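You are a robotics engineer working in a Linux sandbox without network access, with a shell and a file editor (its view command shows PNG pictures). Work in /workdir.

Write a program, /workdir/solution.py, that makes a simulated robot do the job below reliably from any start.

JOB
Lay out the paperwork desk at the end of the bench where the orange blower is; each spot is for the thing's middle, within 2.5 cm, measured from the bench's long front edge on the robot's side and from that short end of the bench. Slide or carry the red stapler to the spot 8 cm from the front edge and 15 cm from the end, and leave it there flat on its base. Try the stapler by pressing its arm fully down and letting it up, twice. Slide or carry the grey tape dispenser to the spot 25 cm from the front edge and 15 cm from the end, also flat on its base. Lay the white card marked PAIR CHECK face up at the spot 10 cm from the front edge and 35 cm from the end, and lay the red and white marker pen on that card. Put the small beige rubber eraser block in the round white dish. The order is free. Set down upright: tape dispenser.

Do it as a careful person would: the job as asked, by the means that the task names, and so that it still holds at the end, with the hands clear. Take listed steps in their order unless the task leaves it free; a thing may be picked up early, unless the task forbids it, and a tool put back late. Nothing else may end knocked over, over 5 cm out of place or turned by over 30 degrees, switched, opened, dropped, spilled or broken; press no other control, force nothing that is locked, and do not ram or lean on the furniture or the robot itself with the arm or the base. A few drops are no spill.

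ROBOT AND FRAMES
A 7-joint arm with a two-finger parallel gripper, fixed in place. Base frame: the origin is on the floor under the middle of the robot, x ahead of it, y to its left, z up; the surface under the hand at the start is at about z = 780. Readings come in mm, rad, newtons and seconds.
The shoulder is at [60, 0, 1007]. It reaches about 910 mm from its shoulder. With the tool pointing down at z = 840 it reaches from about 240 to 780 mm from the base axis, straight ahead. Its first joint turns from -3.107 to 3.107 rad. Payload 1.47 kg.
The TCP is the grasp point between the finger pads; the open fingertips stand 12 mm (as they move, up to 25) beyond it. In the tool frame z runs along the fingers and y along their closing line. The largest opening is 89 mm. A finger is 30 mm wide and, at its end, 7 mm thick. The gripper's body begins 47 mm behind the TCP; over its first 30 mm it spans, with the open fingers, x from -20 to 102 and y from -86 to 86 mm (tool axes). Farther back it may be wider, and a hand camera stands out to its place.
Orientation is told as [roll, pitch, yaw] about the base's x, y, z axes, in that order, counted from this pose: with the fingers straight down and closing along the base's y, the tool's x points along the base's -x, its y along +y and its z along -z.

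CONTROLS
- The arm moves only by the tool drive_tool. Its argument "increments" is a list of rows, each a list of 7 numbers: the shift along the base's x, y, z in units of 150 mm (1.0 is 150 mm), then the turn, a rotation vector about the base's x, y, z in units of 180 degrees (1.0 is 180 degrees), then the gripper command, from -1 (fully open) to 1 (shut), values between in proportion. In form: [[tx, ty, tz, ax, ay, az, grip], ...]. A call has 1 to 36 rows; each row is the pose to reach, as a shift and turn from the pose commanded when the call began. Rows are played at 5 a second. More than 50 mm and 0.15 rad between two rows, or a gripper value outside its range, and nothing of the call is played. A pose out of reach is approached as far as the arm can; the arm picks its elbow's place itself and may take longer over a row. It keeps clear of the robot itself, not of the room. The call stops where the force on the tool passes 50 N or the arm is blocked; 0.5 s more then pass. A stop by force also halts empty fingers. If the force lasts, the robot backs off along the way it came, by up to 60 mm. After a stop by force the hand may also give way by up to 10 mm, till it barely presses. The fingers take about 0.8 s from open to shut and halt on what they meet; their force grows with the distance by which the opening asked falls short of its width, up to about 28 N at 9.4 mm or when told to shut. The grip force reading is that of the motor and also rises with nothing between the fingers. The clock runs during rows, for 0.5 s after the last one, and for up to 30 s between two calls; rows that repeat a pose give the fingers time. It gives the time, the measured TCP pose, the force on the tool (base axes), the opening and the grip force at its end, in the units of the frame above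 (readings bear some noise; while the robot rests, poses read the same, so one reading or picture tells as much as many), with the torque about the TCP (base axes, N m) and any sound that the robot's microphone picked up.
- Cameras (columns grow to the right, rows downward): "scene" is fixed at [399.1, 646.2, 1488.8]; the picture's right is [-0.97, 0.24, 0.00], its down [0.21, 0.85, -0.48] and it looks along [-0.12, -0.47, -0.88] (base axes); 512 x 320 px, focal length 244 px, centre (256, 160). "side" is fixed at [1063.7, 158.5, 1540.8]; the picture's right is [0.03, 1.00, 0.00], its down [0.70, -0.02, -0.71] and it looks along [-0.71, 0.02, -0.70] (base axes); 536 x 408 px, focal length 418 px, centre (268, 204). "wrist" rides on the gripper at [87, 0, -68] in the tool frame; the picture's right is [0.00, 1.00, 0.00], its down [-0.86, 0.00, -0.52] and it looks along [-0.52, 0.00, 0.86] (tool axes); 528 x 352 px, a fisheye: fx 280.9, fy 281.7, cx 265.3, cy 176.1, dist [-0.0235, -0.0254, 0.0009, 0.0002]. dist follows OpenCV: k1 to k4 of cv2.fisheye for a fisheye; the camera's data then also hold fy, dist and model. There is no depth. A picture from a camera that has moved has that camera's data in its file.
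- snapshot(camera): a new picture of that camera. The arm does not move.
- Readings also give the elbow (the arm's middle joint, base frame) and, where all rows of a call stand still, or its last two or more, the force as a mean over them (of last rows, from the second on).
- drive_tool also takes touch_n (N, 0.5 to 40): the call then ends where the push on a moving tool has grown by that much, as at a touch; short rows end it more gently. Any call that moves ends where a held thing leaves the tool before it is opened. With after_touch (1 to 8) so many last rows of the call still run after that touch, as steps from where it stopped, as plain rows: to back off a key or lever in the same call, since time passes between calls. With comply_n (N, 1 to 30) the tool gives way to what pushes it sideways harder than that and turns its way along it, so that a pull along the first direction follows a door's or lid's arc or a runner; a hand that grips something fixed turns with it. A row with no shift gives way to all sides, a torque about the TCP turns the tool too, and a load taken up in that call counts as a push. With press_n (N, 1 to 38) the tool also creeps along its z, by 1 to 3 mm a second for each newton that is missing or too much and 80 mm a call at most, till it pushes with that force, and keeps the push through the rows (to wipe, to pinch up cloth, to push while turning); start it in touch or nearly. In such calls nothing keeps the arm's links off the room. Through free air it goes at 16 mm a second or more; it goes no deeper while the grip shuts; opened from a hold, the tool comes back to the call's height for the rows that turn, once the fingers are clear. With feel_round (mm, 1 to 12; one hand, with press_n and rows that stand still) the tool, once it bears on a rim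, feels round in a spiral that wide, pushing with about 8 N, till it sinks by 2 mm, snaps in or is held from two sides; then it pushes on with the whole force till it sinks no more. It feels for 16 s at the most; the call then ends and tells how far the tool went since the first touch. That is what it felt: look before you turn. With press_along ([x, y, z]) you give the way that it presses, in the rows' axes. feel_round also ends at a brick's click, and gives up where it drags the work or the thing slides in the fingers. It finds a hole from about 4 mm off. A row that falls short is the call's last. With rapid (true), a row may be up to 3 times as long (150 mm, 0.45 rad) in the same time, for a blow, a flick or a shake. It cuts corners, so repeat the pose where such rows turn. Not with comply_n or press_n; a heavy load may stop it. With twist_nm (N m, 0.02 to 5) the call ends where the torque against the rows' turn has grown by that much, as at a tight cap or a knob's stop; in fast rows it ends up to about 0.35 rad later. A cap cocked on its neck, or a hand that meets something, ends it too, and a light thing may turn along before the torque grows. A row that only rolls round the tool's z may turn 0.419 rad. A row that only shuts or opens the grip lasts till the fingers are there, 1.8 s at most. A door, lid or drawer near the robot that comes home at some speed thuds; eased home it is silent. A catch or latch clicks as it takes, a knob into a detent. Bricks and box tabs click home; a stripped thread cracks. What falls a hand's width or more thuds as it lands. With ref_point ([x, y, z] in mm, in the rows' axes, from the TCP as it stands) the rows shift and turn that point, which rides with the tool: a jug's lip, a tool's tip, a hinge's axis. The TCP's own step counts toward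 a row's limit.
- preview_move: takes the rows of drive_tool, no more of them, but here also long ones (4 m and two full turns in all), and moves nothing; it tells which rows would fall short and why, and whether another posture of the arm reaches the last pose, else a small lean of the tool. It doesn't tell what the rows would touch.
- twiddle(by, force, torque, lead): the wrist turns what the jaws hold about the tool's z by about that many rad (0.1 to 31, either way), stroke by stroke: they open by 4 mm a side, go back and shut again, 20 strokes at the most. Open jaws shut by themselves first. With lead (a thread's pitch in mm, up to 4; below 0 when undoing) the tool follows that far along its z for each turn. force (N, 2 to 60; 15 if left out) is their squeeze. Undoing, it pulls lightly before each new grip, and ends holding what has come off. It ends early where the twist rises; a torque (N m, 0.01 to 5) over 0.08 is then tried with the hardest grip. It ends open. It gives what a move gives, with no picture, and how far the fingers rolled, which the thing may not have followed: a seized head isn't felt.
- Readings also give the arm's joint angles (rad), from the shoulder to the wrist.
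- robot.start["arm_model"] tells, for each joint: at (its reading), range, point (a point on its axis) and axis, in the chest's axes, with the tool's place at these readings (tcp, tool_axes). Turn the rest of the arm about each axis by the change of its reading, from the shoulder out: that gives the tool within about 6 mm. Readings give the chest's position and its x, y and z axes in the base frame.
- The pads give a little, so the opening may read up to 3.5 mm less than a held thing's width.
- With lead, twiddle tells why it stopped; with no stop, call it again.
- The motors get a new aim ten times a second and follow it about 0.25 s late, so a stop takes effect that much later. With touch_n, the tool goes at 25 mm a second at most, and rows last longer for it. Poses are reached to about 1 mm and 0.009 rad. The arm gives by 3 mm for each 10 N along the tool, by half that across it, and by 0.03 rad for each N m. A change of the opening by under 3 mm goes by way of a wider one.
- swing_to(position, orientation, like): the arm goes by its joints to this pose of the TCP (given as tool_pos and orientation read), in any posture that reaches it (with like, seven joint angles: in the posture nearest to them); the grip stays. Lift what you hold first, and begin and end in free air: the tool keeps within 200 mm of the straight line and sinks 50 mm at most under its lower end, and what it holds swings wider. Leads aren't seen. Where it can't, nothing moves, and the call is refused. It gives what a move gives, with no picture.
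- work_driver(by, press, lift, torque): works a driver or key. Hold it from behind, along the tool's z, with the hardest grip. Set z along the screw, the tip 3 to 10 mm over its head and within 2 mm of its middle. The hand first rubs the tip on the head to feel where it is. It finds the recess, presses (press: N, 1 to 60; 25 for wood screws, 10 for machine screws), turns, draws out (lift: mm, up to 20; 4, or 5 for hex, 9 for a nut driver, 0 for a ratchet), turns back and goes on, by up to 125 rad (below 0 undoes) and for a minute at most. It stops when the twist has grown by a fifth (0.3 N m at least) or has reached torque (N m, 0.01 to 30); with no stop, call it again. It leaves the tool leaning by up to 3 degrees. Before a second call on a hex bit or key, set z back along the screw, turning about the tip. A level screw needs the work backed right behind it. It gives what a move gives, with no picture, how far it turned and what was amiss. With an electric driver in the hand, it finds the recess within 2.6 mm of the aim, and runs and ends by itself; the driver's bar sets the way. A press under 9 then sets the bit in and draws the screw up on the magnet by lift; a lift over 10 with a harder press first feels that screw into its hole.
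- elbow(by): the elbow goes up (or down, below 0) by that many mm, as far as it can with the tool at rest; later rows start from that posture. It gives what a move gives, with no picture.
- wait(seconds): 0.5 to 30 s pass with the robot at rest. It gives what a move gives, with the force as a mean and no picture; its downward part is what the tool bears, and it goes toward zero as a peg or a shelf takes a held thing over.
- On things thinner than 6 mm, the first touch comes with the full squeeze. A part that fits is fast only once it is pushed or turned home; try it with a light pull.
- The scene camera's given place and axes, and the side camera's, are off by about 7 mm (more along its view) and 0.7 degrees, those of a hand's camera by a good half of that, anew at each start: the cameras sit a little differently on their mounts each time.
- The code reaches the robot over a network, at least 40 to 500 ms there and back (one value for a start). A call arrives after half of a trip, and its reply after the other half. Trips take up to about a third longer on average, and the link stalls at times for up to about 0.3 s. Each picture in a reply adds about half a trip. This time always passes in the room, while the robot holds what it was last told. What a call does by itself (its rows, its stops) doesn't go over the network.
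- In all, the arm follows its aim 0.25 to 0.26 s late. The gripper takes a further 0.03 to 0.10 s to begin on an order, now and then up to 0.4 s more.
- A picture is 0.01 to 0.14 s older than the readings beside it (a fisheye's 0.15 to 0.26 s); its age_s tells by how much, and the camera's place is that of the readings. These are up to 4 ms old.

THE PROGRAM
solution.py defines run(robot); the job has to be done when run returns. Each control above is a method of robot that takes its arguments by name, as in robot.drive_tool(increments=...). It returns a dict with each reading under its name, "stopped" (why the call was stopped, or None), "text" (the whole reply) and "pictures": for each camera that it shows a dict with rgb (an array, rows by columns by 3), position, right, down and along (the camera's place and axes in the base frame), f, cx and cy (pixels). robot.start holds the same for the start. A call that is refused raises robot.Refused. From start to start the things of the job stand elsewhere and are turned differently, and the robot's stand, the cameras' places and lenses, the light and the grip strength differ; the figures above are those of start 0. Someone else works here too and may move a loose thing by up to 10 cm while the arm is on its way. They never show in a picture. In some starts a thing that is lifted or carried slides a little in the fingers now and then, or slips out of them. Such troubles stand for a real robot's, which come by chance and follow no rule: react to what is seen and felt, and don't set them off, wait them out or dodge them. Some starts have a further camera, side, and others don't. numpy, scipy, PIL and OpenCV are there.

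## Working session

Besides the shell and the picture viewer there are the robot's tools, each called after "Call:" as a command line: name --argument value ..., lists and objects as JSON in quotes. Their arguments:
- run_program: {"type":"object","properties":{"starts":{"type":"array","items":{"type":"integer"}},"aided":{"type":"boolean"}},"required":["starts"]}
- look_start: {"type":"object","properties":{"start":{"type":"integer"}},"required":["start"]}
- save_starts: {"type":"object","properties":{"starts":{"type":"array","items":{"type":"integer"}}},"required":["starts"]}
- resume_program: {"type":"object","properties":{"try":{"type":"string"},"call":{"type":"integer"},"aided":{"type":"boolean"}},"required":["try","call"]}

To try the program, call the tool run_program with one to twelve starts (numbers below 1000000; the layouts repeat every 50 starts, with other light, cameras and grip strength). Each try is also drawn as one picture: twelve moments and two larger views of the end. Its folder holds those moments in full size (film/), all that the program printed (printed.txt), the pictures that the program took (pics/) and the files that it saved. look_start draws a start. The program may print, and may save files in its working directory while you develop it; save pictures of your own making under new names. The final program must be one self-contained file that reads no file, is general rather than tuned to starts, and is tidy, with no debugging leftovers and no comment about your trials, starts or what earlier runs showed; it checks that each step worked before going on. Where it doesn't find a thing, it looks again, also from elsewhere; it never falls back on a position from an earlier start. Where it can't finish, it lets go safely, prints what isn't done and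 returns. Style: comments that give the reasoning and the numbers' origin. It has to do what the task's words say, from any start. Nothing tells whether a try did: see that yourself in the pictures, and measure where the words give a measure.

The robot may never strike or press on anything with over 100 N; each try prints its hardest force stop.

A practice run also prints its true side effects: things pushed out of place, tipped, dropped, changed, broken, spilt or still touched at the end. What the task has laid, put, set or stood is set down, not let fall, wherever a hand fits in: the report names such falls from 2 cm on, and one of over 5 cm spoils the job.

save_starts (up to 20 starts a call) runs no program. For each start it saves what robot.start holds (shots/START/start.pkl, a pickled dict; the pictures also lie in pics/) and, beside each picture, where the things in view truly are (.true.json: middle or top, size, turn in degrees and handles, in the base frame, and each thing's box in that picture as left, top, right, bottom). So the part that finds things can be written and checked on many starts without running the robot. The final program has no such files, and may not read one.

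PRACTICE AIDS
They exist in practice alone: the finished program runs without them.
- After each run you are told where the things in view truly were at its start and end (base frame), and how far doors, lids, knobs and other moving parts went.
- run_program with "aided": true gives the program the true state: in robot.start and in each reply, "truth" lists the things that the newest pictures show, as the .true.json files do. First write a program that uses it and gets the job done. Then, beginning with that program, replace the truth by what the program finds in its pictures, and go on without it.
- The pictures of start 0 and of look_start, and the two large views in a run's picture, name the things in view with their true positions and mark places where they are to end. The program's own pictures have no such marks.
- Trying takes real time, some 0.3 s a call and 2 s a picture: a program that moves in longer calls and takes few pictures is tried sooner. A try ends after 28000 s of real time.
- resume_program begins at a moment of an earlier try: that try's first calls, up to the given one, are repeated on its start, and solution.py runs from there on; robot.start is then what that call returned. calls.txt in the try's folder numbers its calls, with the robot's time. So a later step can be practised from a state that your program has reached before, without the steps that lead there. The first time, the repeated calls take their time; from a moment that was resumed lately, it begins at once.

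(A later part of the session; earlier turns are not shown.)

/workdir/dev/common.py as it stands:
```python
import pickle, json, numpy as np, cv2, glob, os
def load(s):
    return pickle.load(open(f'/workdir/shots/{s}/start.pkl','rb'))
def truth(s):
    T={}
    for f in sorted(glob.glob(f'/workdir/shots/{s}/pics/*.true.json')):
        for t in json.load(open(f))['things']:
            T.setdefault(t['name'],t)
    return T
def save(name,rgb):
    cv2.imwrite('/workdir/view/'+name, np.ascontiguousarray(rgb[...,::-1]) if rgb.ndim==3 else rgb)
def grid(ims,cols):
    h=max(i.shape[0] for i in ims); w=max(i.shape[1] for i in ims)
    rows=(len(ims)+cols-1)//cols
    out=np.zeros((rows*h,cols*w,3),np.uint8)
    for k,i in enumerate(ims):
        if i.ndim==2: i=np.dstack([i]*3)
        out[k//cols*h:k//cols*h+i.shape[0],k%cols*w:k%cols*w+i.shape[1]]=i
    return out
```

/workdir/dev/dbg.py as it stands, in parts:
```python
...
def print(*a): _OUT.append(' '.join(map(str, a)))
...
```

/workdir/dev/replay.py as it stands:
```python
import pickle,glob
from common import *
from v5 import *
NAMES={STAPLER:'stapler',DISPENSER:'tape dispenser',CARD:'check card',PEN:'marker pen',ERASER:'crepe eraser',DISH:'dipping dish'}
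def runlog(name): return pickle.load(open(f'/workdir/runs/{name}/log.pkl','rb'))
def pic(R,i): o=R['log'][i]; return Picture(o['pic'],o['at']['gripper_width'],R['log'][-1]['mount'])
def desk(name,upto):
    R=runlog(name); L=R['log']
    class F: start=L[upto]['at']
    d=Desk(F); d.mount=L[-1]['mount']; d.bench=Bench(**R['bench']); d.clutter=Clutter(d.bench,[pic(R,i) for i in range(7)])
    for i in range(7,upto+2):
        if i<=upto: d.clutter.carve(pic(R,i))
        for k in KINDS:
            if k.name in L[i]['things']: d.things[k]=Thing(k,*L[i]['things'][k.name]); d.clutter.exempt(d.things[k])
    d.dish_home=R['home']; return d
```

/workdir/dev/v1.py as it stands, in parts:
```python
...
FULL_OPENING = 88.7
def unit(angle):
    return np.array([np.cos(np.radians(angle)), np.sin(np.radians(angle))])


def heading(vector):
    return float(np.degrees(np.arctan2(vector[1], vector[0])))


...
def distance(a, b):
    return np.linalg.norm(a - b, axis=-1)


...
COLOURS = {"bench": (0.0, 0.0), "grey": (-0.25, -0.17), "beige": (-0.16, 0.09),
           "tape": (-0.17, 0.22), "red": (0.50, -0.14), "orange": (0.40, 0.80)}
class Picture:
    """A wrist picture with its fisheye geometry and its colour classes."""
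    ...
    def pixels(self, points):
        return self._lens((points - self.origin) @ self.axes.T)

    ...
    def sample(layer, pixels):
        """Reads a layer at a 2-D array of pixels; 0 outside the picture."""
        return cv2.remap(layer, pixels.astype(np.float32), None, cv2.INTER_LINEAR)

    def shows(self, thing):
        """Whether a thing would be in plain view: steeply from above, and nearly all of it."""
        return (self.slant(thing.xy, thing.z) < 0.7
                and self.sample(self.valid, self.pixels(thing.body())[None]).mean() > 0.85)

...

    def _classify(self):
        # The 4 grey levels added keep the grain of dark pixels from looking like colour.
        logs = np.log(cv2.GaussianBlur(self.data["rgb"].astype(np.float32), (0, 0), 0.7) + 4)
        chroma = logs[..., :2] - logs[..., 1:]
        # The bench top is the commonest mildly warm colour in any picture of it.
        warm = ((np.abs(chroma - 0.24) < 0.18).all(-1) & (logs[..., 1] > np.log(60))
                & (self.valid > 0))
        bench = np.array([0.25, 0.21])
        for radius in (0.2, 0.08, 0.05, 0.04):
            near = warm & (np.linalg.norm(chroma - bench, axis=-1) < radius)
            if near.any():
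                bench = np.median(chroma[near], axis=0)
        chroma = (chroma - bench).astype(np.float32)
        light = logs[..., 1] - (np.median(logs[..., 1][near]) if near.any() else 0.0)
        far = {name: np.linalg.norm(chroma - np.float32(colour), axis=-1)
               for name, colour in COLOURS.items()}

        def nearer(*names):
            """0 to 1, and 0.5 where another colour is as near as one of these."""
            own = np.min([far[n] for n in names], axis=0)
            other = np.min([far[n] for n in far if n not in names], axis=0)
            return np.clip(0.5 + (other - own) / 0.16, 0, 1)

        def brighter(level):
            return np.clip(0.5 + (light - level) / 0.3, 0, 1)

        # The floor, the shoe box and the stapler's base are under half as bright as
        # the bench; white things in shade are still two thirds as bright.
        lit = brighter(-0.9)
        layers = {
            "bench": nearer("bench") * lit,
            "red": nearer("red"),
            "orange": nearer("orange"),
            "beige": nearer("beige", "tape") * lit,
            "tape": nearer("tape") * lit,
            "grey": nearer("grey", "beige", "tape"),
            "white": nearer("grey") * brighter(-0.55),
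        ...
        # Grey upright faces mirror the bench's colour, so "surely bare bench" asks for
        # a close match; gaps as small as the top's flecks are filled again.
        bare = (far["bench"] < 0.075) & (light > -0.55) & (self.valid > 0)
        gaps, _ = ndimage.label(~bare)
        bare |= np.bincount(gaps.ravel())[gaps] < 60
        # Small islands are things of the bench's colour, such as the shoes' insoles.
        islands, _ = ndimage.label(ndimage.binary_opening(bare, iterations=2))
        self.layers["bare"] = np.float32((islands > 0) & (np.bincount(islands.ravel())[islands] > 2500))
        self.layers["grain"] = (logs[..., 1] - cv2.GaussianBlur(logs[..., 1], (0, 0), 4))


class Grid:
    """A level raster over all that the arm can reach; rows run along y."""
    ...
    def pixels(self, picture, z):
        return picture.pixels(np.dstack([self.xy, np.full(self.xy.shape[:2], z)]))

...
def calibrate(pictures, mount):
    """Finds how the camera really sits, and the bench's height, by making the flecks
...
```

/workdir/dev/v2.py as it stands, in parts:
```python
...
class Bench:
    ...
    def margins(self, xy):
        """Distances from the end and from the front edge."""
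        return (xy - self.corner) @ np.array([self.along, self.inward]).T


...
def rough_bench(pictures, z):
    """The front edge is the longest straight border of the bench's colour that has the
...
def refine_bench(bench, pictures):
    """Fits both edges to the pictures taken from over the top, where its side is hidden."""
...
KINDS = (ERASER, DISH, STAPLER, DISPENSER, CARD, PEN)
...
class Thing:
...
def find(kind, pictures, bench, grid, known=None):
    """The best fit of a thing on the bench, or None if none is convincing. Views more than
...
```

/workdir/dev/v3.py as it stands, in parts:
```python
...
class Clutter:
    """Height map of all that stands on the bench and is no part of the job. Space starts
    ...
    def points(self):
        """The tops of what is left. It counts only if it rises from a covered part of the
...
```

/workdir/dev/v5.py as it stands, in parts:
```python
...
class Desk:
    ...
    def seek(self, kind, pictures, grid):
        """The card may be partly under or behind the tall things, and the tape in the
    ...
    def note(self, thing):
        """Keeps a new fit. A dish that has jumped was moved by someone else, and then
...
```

View /workdir/view/a.png

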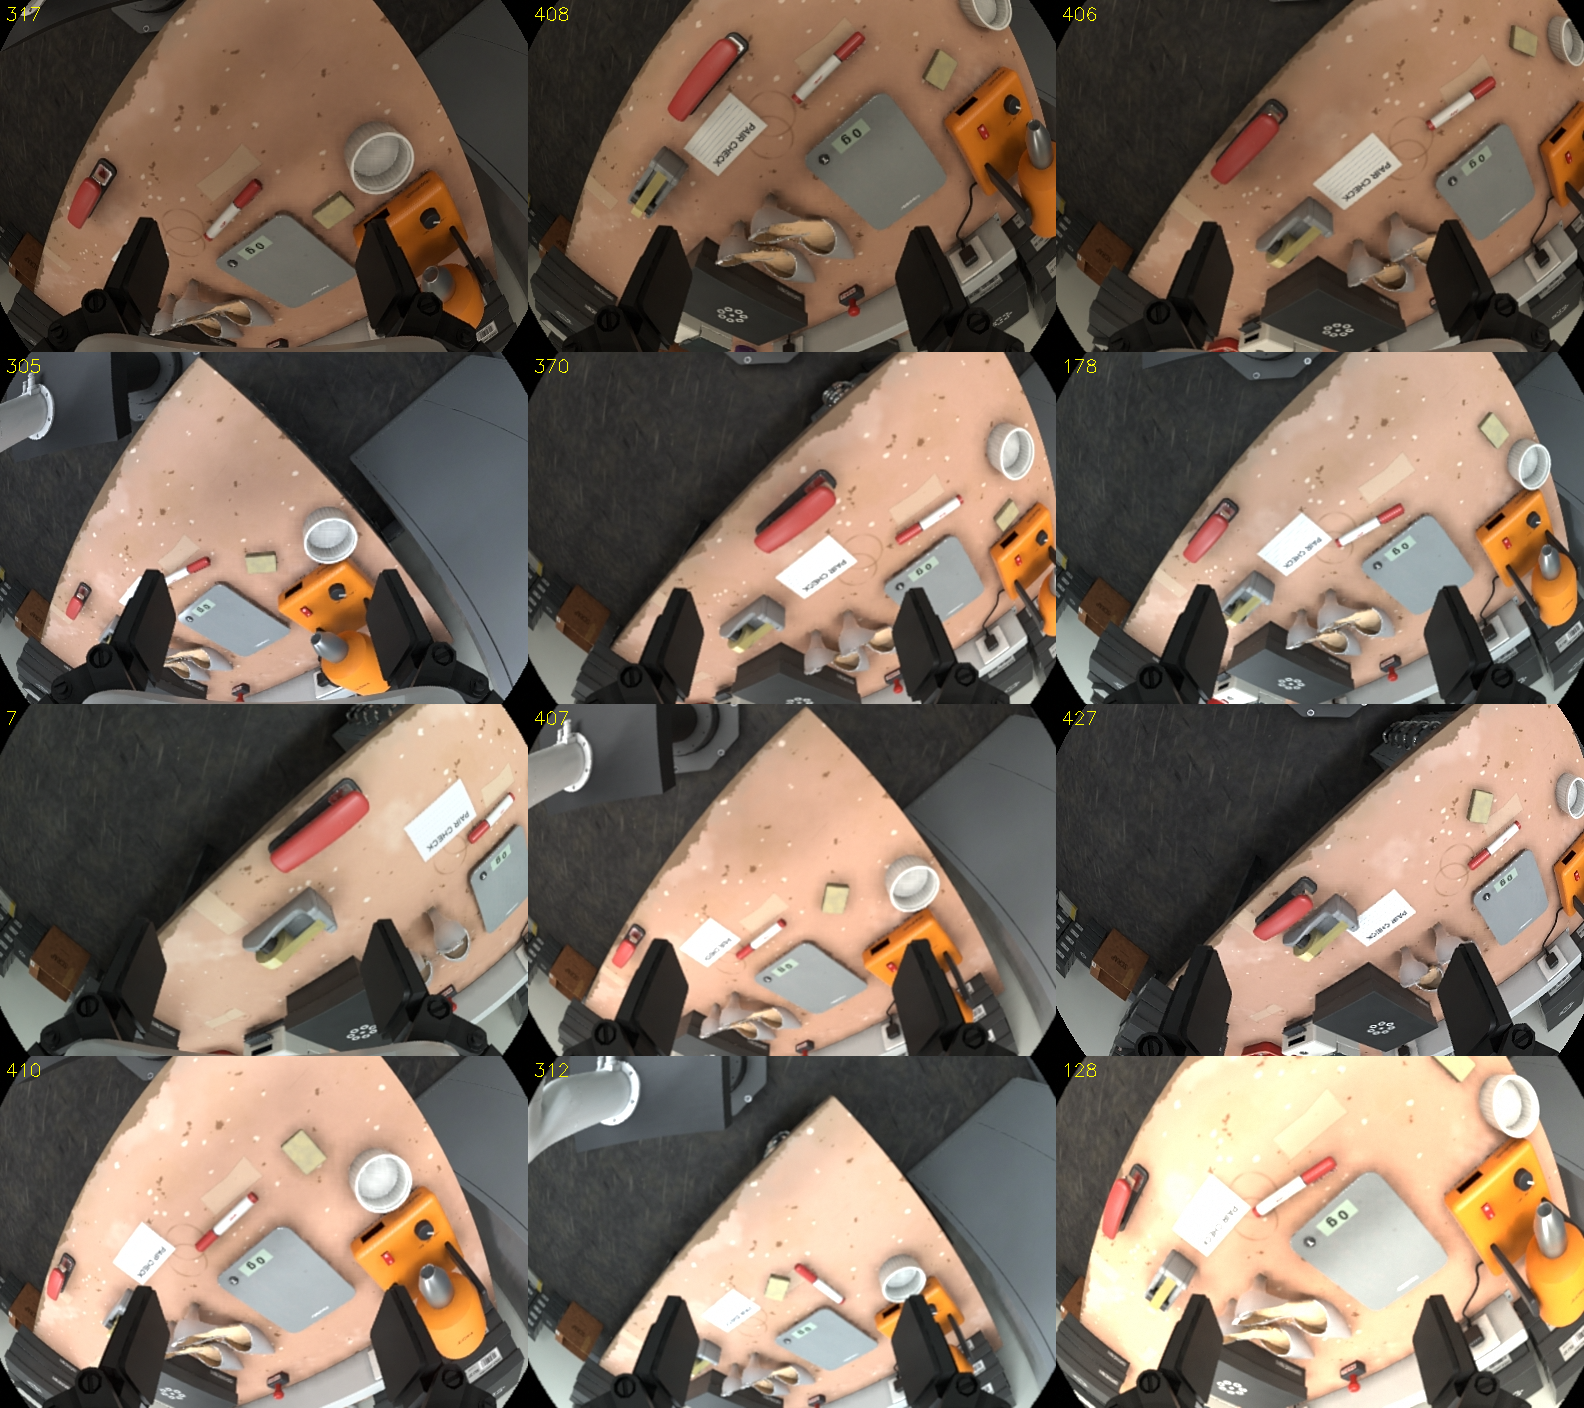

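```bash
cd /workdir/dev; cp v1.py v1_c.py; cp v2.py v2_c.py; cp v3.py v3_c.py; cp v4.py v4_c.py; cp v5.py v5_c.py
python - <<'E'
s=open('v1.py').read()
a=s.index('    def _classify(self):'); b=s.index('        def nearer(*names):')
new='''    def _classify(self):
        rgb = cv2.GaussianBlur(self.data["rgb"].astype(np.float32), (0, 0), 0.7)
        logs = np.log(rgb + 4)        # the 4 keep the grain of dark pixels from looking like colour
        chroma = logs[..., :2] - logs[..., 1:]
        clipped = np.clip((rgb[..., :2] - 240) / 10, 0, 1)
        # The bench top is the commonest mildly warm colour in any picture of it.
        warm = ((np.abs(chroma - 0.24) < 0.18).all(-1) & (rgb[..., 1] > 56)
                & (self.valid > 0) & (clipped[..., 0] == 0))
        bench = np.float32([0.25, 0.21])
        for radius in (0.2, 0.08, 0.05, 0.04):
            near = warm & (distance(chroma, bench) < radius)
            if near.any():
                bench = np.median(chroma[near], axis=0)
        chroma -= bench
        light = logs[..., 1] - (np.median(logs[..., 1][near]) if near.any() else 0.0)
        # In an overexposed picture red, and then green, read too low: by as much as the
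        # bench's own would at its brightest, going by its blue.
        like_bench = (np.abs(chroma[..., 1] + 0.03) < 0.08) & (self.valid > 0)
        blue = np.percentile(logs[..., 2][like_bench], 97) if like_bench.any() else 0.0
        hidden = clipped * np.maximum(0, blue + [bench.sum(), bench[1]] - np.log(255)).astype(np.float32)

        def off_colour(red_green, green_blue):
            green = np.clip(green_blue - chroma[..., 1], 0, hidden[..., 1])
            red = np.clip(red_green - chroma[..., 0] + green, 0, hidden[..., 0])
            return np.hypot(chroma[..., 0] + red - green - red_green, chroma[..., 1] + green - green_blue)

        far = {name: off_colour(*colour) for name, colour in COLOURS.items()}

'''
s=s[:a]+new+s[b:]
s=s.replace('''        self.layers["grain"] = (logs[..., 1] - cv2.GaussianBlur(logs[..., 1], (0, 0), 4))''','''        shade = logs[..., 1:].mean(axis=-1)
        self.layers["grain"] = shade - cv2.GaussianBlur(shade, (0, 0), 4)''')
open('v1.py','w').write(s)
E
cat > t24.py <<'E'
from replay import *
import sys
R=runlog(sys.argv[1]); ims=[]
for i in map(int,sys.argv[2:]):
    p=pic(R,i); L=p.layers; ims.append(p.data['rgb'])
    ims.append((np.dstack([L['bench'],L['bare'],L['bench']*0])*255).astype(np.uint8))
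    ims.append((np.dstack([np.maximum(L['red'],L['beige']),np.maximum(L['beige'],L['paper']),L['white']])*255).astype(np.uint8))
save('a.png',grid(ims,3))
E
python t24.py 021_start128 0 1 6 7
```

```text
(no output)
```

View /workdir/view/a.png

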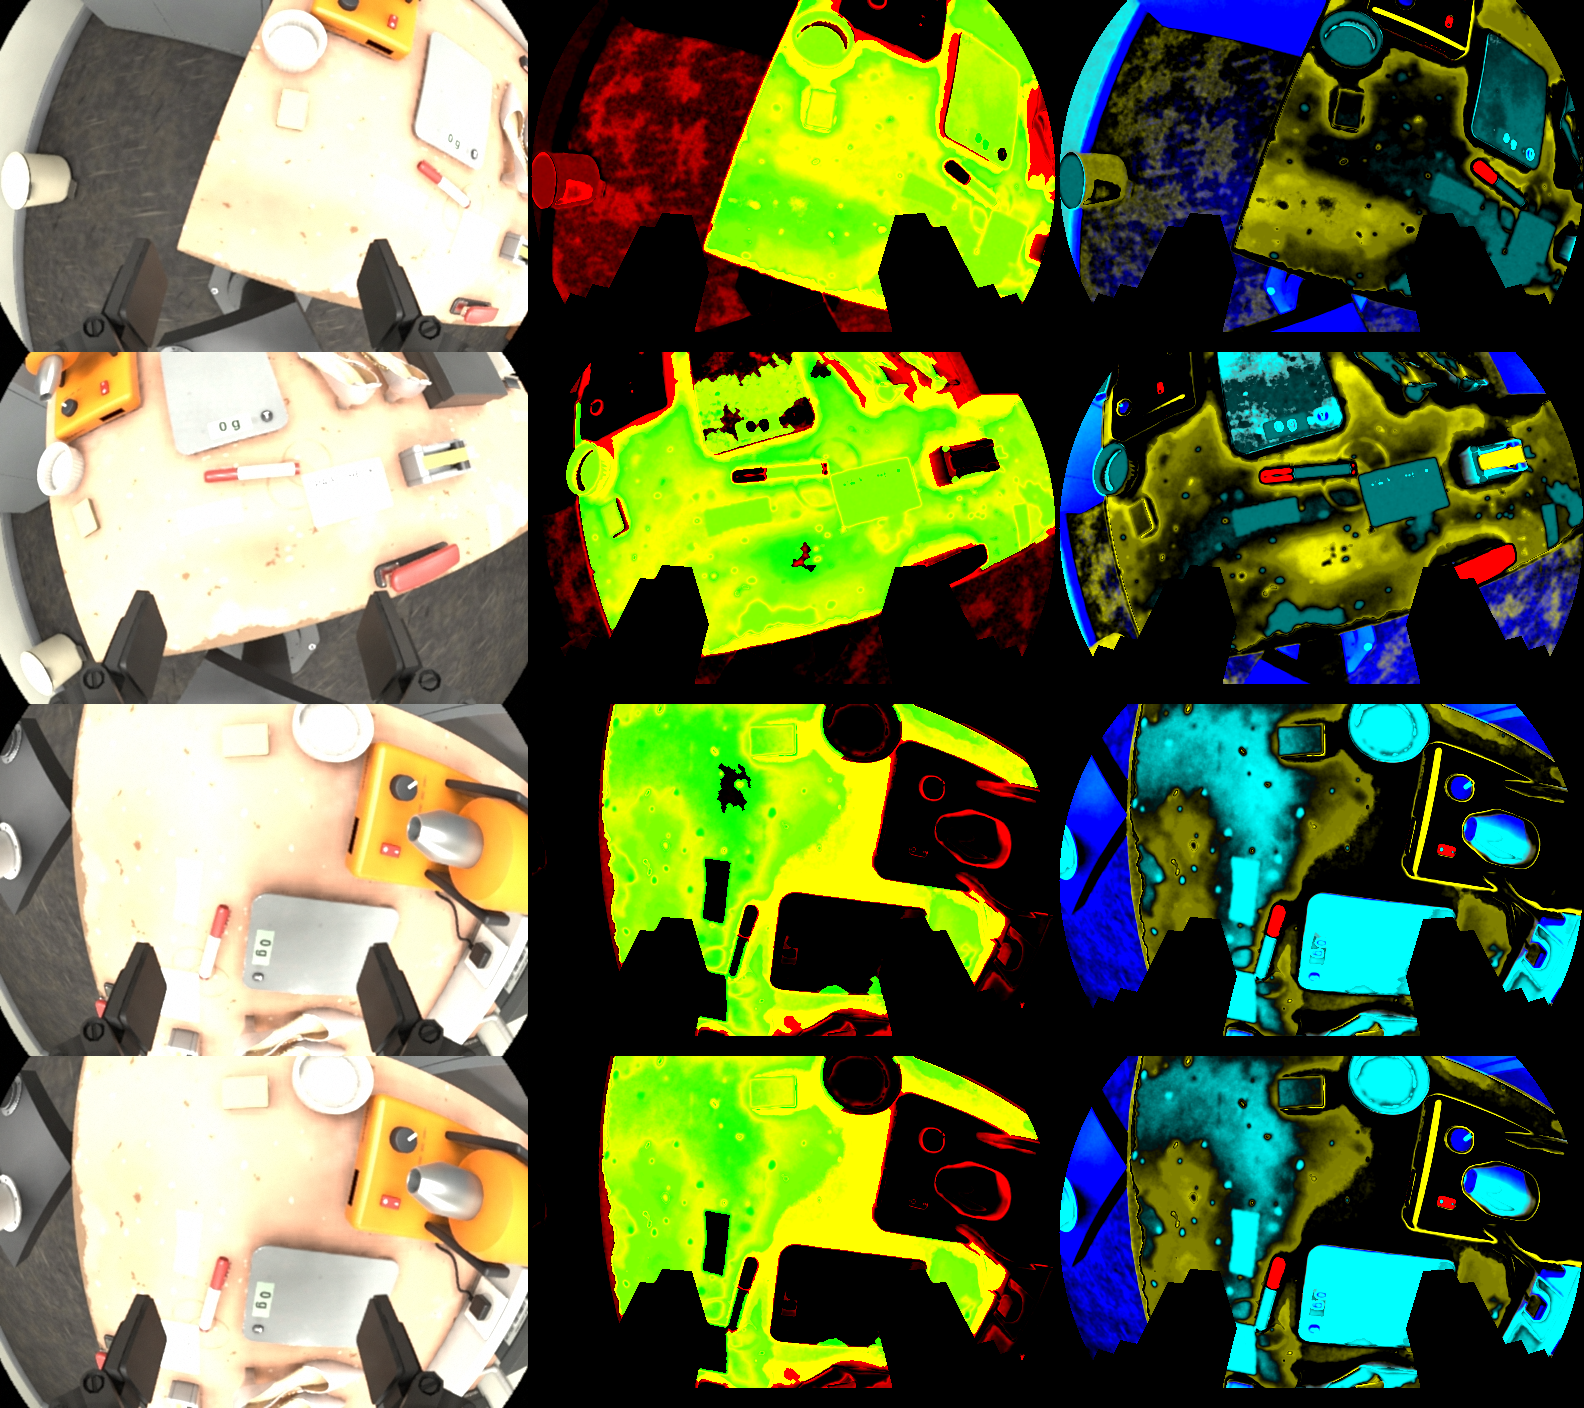

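```bash
cd /workdir/dev; python - <<'E'
from replay import *
def table(name,idx):
    R=runlog(name); U=unit(-45); V=unit(45)
    T={}
    for o in R['log']:
        for t in o['truth'] or []: T.setdefault(t['name'],t)
    C=T['bench end']['top'][:2]-240*U-170*V
    px=[]
    for i in idx:
        o=R['log'][i]; p=Picture(o['pic'],o['at']['gripper_width'],np.zeros(6))
        uv=np.array([(u,v) for u in range(30,440,3) for v in range(40,190,3)]+[(u,v) for u in range(260,480,3) for v in range(500,590,3)],float)
        P=np.c_[C+uv[:,:1]*U+uv[:,1:]*V,np.full(len(uv),780)]
        q=p.pixels(P)[None]; ok=p.sample(p.valid,q)[0]>0.9
        px.append(p.sample(cv2.GaussianBlur(o['pic']['rgb'].astype(np.float32),(0,0),.7),q)[0][ok])
    px=np.vstack(px); print(name)
    for b in range(70,250,15):
        m=(px[:,2]>=b)&(px[:,2]<b+15)
        if m.sum()>40: c=np.median(px[m],0); print('  ',c.round(),np.log((c[:2]+4)/(c[1:]+4)).round(2),m.sum())
table('021_start128',range(8)); table('015_start57',range(7))
R=runlog('021_start128')
for i in (0,6,7):
    o=R['log'][i]; p=Picture(o['pic'],88,np.zeros(6))
    for t in o['truth']:
        if t['name'] in ('crepe eraser',): 
            q=p.pixels(np.array(t['centre'])+[0,0,8]).round().astype(int); print(i,t['name'],np.median(o['pic']['rgb'][q[1]-4:q[1]+5,q[0]-4:q[0]+5].reshape(-1,3),0), o['pic']['rgb'][q[1],q[0]-45:q[0]+46:3].T)
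E
```

```text
021_start128
   [189. 149. 124.] [0.23 0.18] 72
   [222. 169. 136.] [0.27 0.21] 71
   [246. 192. 155.] [0.24 0.21] 178
   [254. 209. 170.] [0.19 0.21] 615
   [254. 227. 183.] [0.11 0.21] 1329
   [255. 247. 200.] [0.03 0.21] 3125
   [255. 254. 213.] [0.   0.17] 11281
   [255. 254. 228.] [0.   0.11] 8849
   [255. 255. 241.] [0.   0.05] 8973
015_start57
   [151. 107.  78.] [0.34 0.3 ] 105
   [172. 125.  94.] [0.31 0.27] 329
   [187. 141. 109.] [0.28 0.24] 6751
   [205. 155. 122.] [0.28 0.23] 18013
   [220. 167. 134.] [0.27 0.21] 6422
   [250. 191. 153.] [0.27 0.22] 4104
   [200. 186. 169.] [0.07 0.1 ] 718
   [192. 188. 177.] [0.02 0.06] 397
   [229. 216. 200.] [0.06 0.08] 121
   [233. 228. 215.] [0.02 0.06] 368
   [243. 241. 230.] [0.01 0.04] 721
   [254. 254. 247.] [0.   0.02] 288
0 crepe eraser [255. 255. 240.] [[255 254 254 255 255 255 251 254 255 255 255 254 255 253 255 254 255 255
  255 255 255 255 255 255 255 253 255 253 253 253 255]
 [255 254 254 255 255 255 252 248 233 218 245 254 255 253 255 254 255 255
  255 254 249 255 253 254 253 254 255 253 253 253 255]
 [245 231 231 234 231 223 210 202 191 177 203 236 240 238 240 239 241 243
  241 214 205 217 223 229 233 236 239 236 236 234 237]]
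6 crepe eraser [255. 255. 237.] [[255 254 253 255 255 255 255 255 255 255 255 255 254 254 255 255 255 253
  255 255 255 255 229 242 255 255 252 254 253 253 246]
 [255 254 254 255 255 255 255 255 255 255 255 255 255 255 255 255 255 254
  255 255 255 255 198 186 204 217 221 225 220 209 209]
 [251 248 243 237 232 225 223 244 245 245 245 243 239 239 238 238 236 234
  234 233 237 227 155 153 168 177 180 184 178 170 175]]
7 crepe eraser [255. 255. 233.] [[255 253 254 254 255 253 255 255 254 255 255 255 252 255 255 253 254 255
  253 255 255 255 210 239 253 253 255 255 254 252 246]
 [255 253 253 254 255 253 255 255 255 255 255 254 253 255 255 253 254 255
  252 255 255 255 179 183 198 210 217 223 217 204 209]
 [244 243 239 231 227 221 219 239 240 240 242 238 233 233 235 231 233 232
  226 231 233 221 139 152 163 172 178 183 178 166 175]]
```

```bash
cd /workdir/dev; python - <<'E'
s=open('v1.py').read()
s=s.replace('''        warm = ((np.abs(chroma - 0.24) < 0.18).all(-1) & (rgb[..., 1] > 56)
                & (self.valid > 0) & (clipped[..., 0] == 0))''','''        warm = ((np.abs(chroma - 0.24) < 0.18).all(-1) & (self.valid > 0) & (clipped[..., 0] == 0)
                & (rgb[..., 1] > 0.45 * np.percentile(rgb[..., 1], 90)))''')
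open('v1.py','w').write(s)
E
cat > t25.py <<'E'
# survey + finder at simulated exposures
from replay import *
import sys
from multiprocessing import Pool
def gained(o,g):
    d=dict(o['pic']); d['rgb']=np.clip(o['pic']['rgb']*g,0,255).astype(np.uint8); return d
def one(a):
    name,target=a
    R=runlog(name); L=R['log']; T={}
    for o in L[:7]:
        for t in o['truth'] or []: T[t['name']]=t
    b=np.median(L[1]['pic']['rgb'][150:230,200:330,2]); g=max(1,target/b)
    shots=[gained(o,g) for o in L[:7]]; mount=np.zeros(6)
    P=lambda n=7:[Picture(s,FULL_OPENING,mount) for s in shots[:n]]
    C=T['bench end']['top'][:2]-240*unit(-45)-170*unit(45)
    b0=rough_bench(P(3),780); e0=b0 and (round(distance(b0.corner,C)),round(heading(b0.along)+45,1))
    z=calibrate(P(),mount); V=P(); B=rough_bench(V,z)
    if not B: return f'{name} {target} no bench'
    B=refine_bench(B,V)
    class F: start=L[0]['at']
    d=Desk(F); d.bench=B; d.mount=mount; d.clutter=Clutter(B,V); out=[]
    for k in KINDS:
        f=d.seek(k,V,Grid(3.0)); d.note(f); t=T.get(NAMES[k])
        out.append(f"{k.name[:4]}:{distance(f.xy,np.array(t['centre'][:2])):.0f}/{f.score:.2f}" if f and t else k.name[:4]+':--')
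    uv=B.margins(d.clutter.points()[:,:2]); front=int(((uv[:,1]<270)&(uv[:,0]<800)).sum())
    nf=[0,0,0]
    for o in L[7::4]:
        if not o['truth']: continue
        p=Picture(gained(o,g),o['at']['gripper_width'],mount)
        for k in KINDS:
            t={t['name']:t for t in o['truth']}.get(NAMES[k])
            if not t or o['at']['gripper_width']<80: continue
            th=Thing(k,np.array(t['centre'][:2]),t['yaw'],z)
            if p.shows(th):
                f=find(k,[p],B,Grid(3.0,th.xy-200,th.xy+200),th)
                i=0 if f and distance(f.xy,th.xy)<6 else 1 if not f else 2; nf[i]+=1
                if i: out.append('-'+k.name[:2] if i==1 else '!'+k.name[:2])
    return f"{name[4:]} B{target} rough{e0} corner {distance(B.corner,C):.1f} z{z:.1f} front{front} n{len(uv)} {nf} "+' '.join(out)
with Pool(2) as P:
    for r in P.imap(one,[(n,int(t)) for t in sys.argv[1].split(',') for n in sys.argv[2:]]): print(r)
E
time python t25.py 0,160,180,200 021_start114 021_start166 021_start279 021_start59; python t25.py 0 021_start128 | cut -c1-250
```

```text
start114 B0 rough(8, -0.5) corner 1.6 z779.9 front0 n12142 [14, 0, 1] eras:1/0.96 dish:1/0.94 stap:1/0.98 tape:1/0.70 card:1/1.00 mark:1/0.88 !er
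start166 B0 rough(2, 0.0) corner 1.3 z780.1 front0 n12274 [12, 0, 0] eras:0/0.96 dish:0/0.82 stap:1/0.96 tape:2/0.81 card:0/0.98 mark:1/0.90
start279 B0 rough(5, 0.0) corner 1.6 z779.8 front0 n12618 [9, 0, 0] eras:1/0.94 dish:1/0.91 stap:1/0.95 tape:1/0.59 card:1/0.99 mark:2/0.88
start59 B0 rough(5, 0.0) corner 2.7 z780.3 front0 n12570 [14, 0, 0] eras:0/0.96 dish:1/0.89 stap:1/1.00 tape:1/0.69 card:1/0.98 mark:1/0.87
start114 B160 rough(8, -0.5) corner 1.9 z780.0 front0 n11960 [14, 0, 1] eras:1/0.96 dish:2/0.90 stap:1/0.98 tape:2/0.71 card:2/1.00 mark:1/0.89 !er
start166 B160 rough(5, 0.0) corner 2.7 z780.4 front0 n12213 [12, 0, 0] eras:2/0.62 dish:1/0.89 stap:1/0.97 tape:2/0.75 card:1/0.93 mark:1/0.89
start279 B160 rough(5, 0.5) corner 2.0 z779.9 front0 n12501 [9, 0, 0] eras:1/0.93 dish:1/0.85 stap:1/0.95 tape:1/0.61 card:1/1.00 mark:2/0.88
start59 B160 rough(5, 0.0) corner 4.2 z780.2 front0 n12330 [14, 0, 0] eras:1/0.97 dish:1/0.85 stap:1/1.00 tape:1/0.69 card:1/0.94 mark:1/0.87
start114 B180 rough(6, -0.5) corner 3.4 z780.0 front43 n11338 [14, 0, 1] eras:1/0.70 dish:1/0.96 stap:0/0.98 tape:1/0.68 card:2/0.99 mark:1/0.89 !er
start166 B180 rough(3, 0.0) corner 3.1 z780.6 front48 n10578 [12, 0, 0] eras:-- dish:0/0.86 stap:1/0.96 tape:2/0.75 card:2/0.77 mark:1/0.91
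start279 B180 rough(11, 0.0) corner 2.8 z779.8 front0 n12408 [9, 0, 0] eras:1/0.85 dish:1/0.89 stap:1/0.93 tape:1/0.62 card:1/0.89 mark:2/0.89
start59 B180 rough(4, 0.0) corner 3.3 z780.3 front0 n11154 [14, 0, 0] eras:1/0.86 dish:1/0.91 stap:1/1.00 tape:1/0.66 card:2/0.77 mark:1/0.88
start114 B200 rough(6, -0.5) corner 3.5 z780.4 front288 n11725 [12, 2, 1] eras:-- dish:1/0.97 stap:0/0.97 tape:1/0.67 card:2/0.82 mark:1/0.89 -er !er -ca
021_start166 200 no bench
start279 B200 rough(10, 0.0) corner 3.2 z779.9 front6 n11649 [9, 0, 0] eras:-- dish:1/0.91 stap:1/0.93 tape:2/0.60 card:1/0.84 mark:2/0.90
start59 B200 rough(3, 0.0) corner 3.6 z780.4 front0 n11119 [14, 0, 0] eras:1/0.77 dish:1/0.88 stap:1/1.00 tape:2/0.65 card:2/0.79 mark:2/0.89
start128 B0 rough(8, 0.5) corner 4.2 z779.6 front0 n7519 [23, 6, 0] eras:-- dish:-- stap:1/0.98 tape:2/0.65 card:1/0.81 mark:3/0.77 -er -er -er -er -er -er
real	1m19.106s
user	2m23.955s
sys	0m2.121s
```

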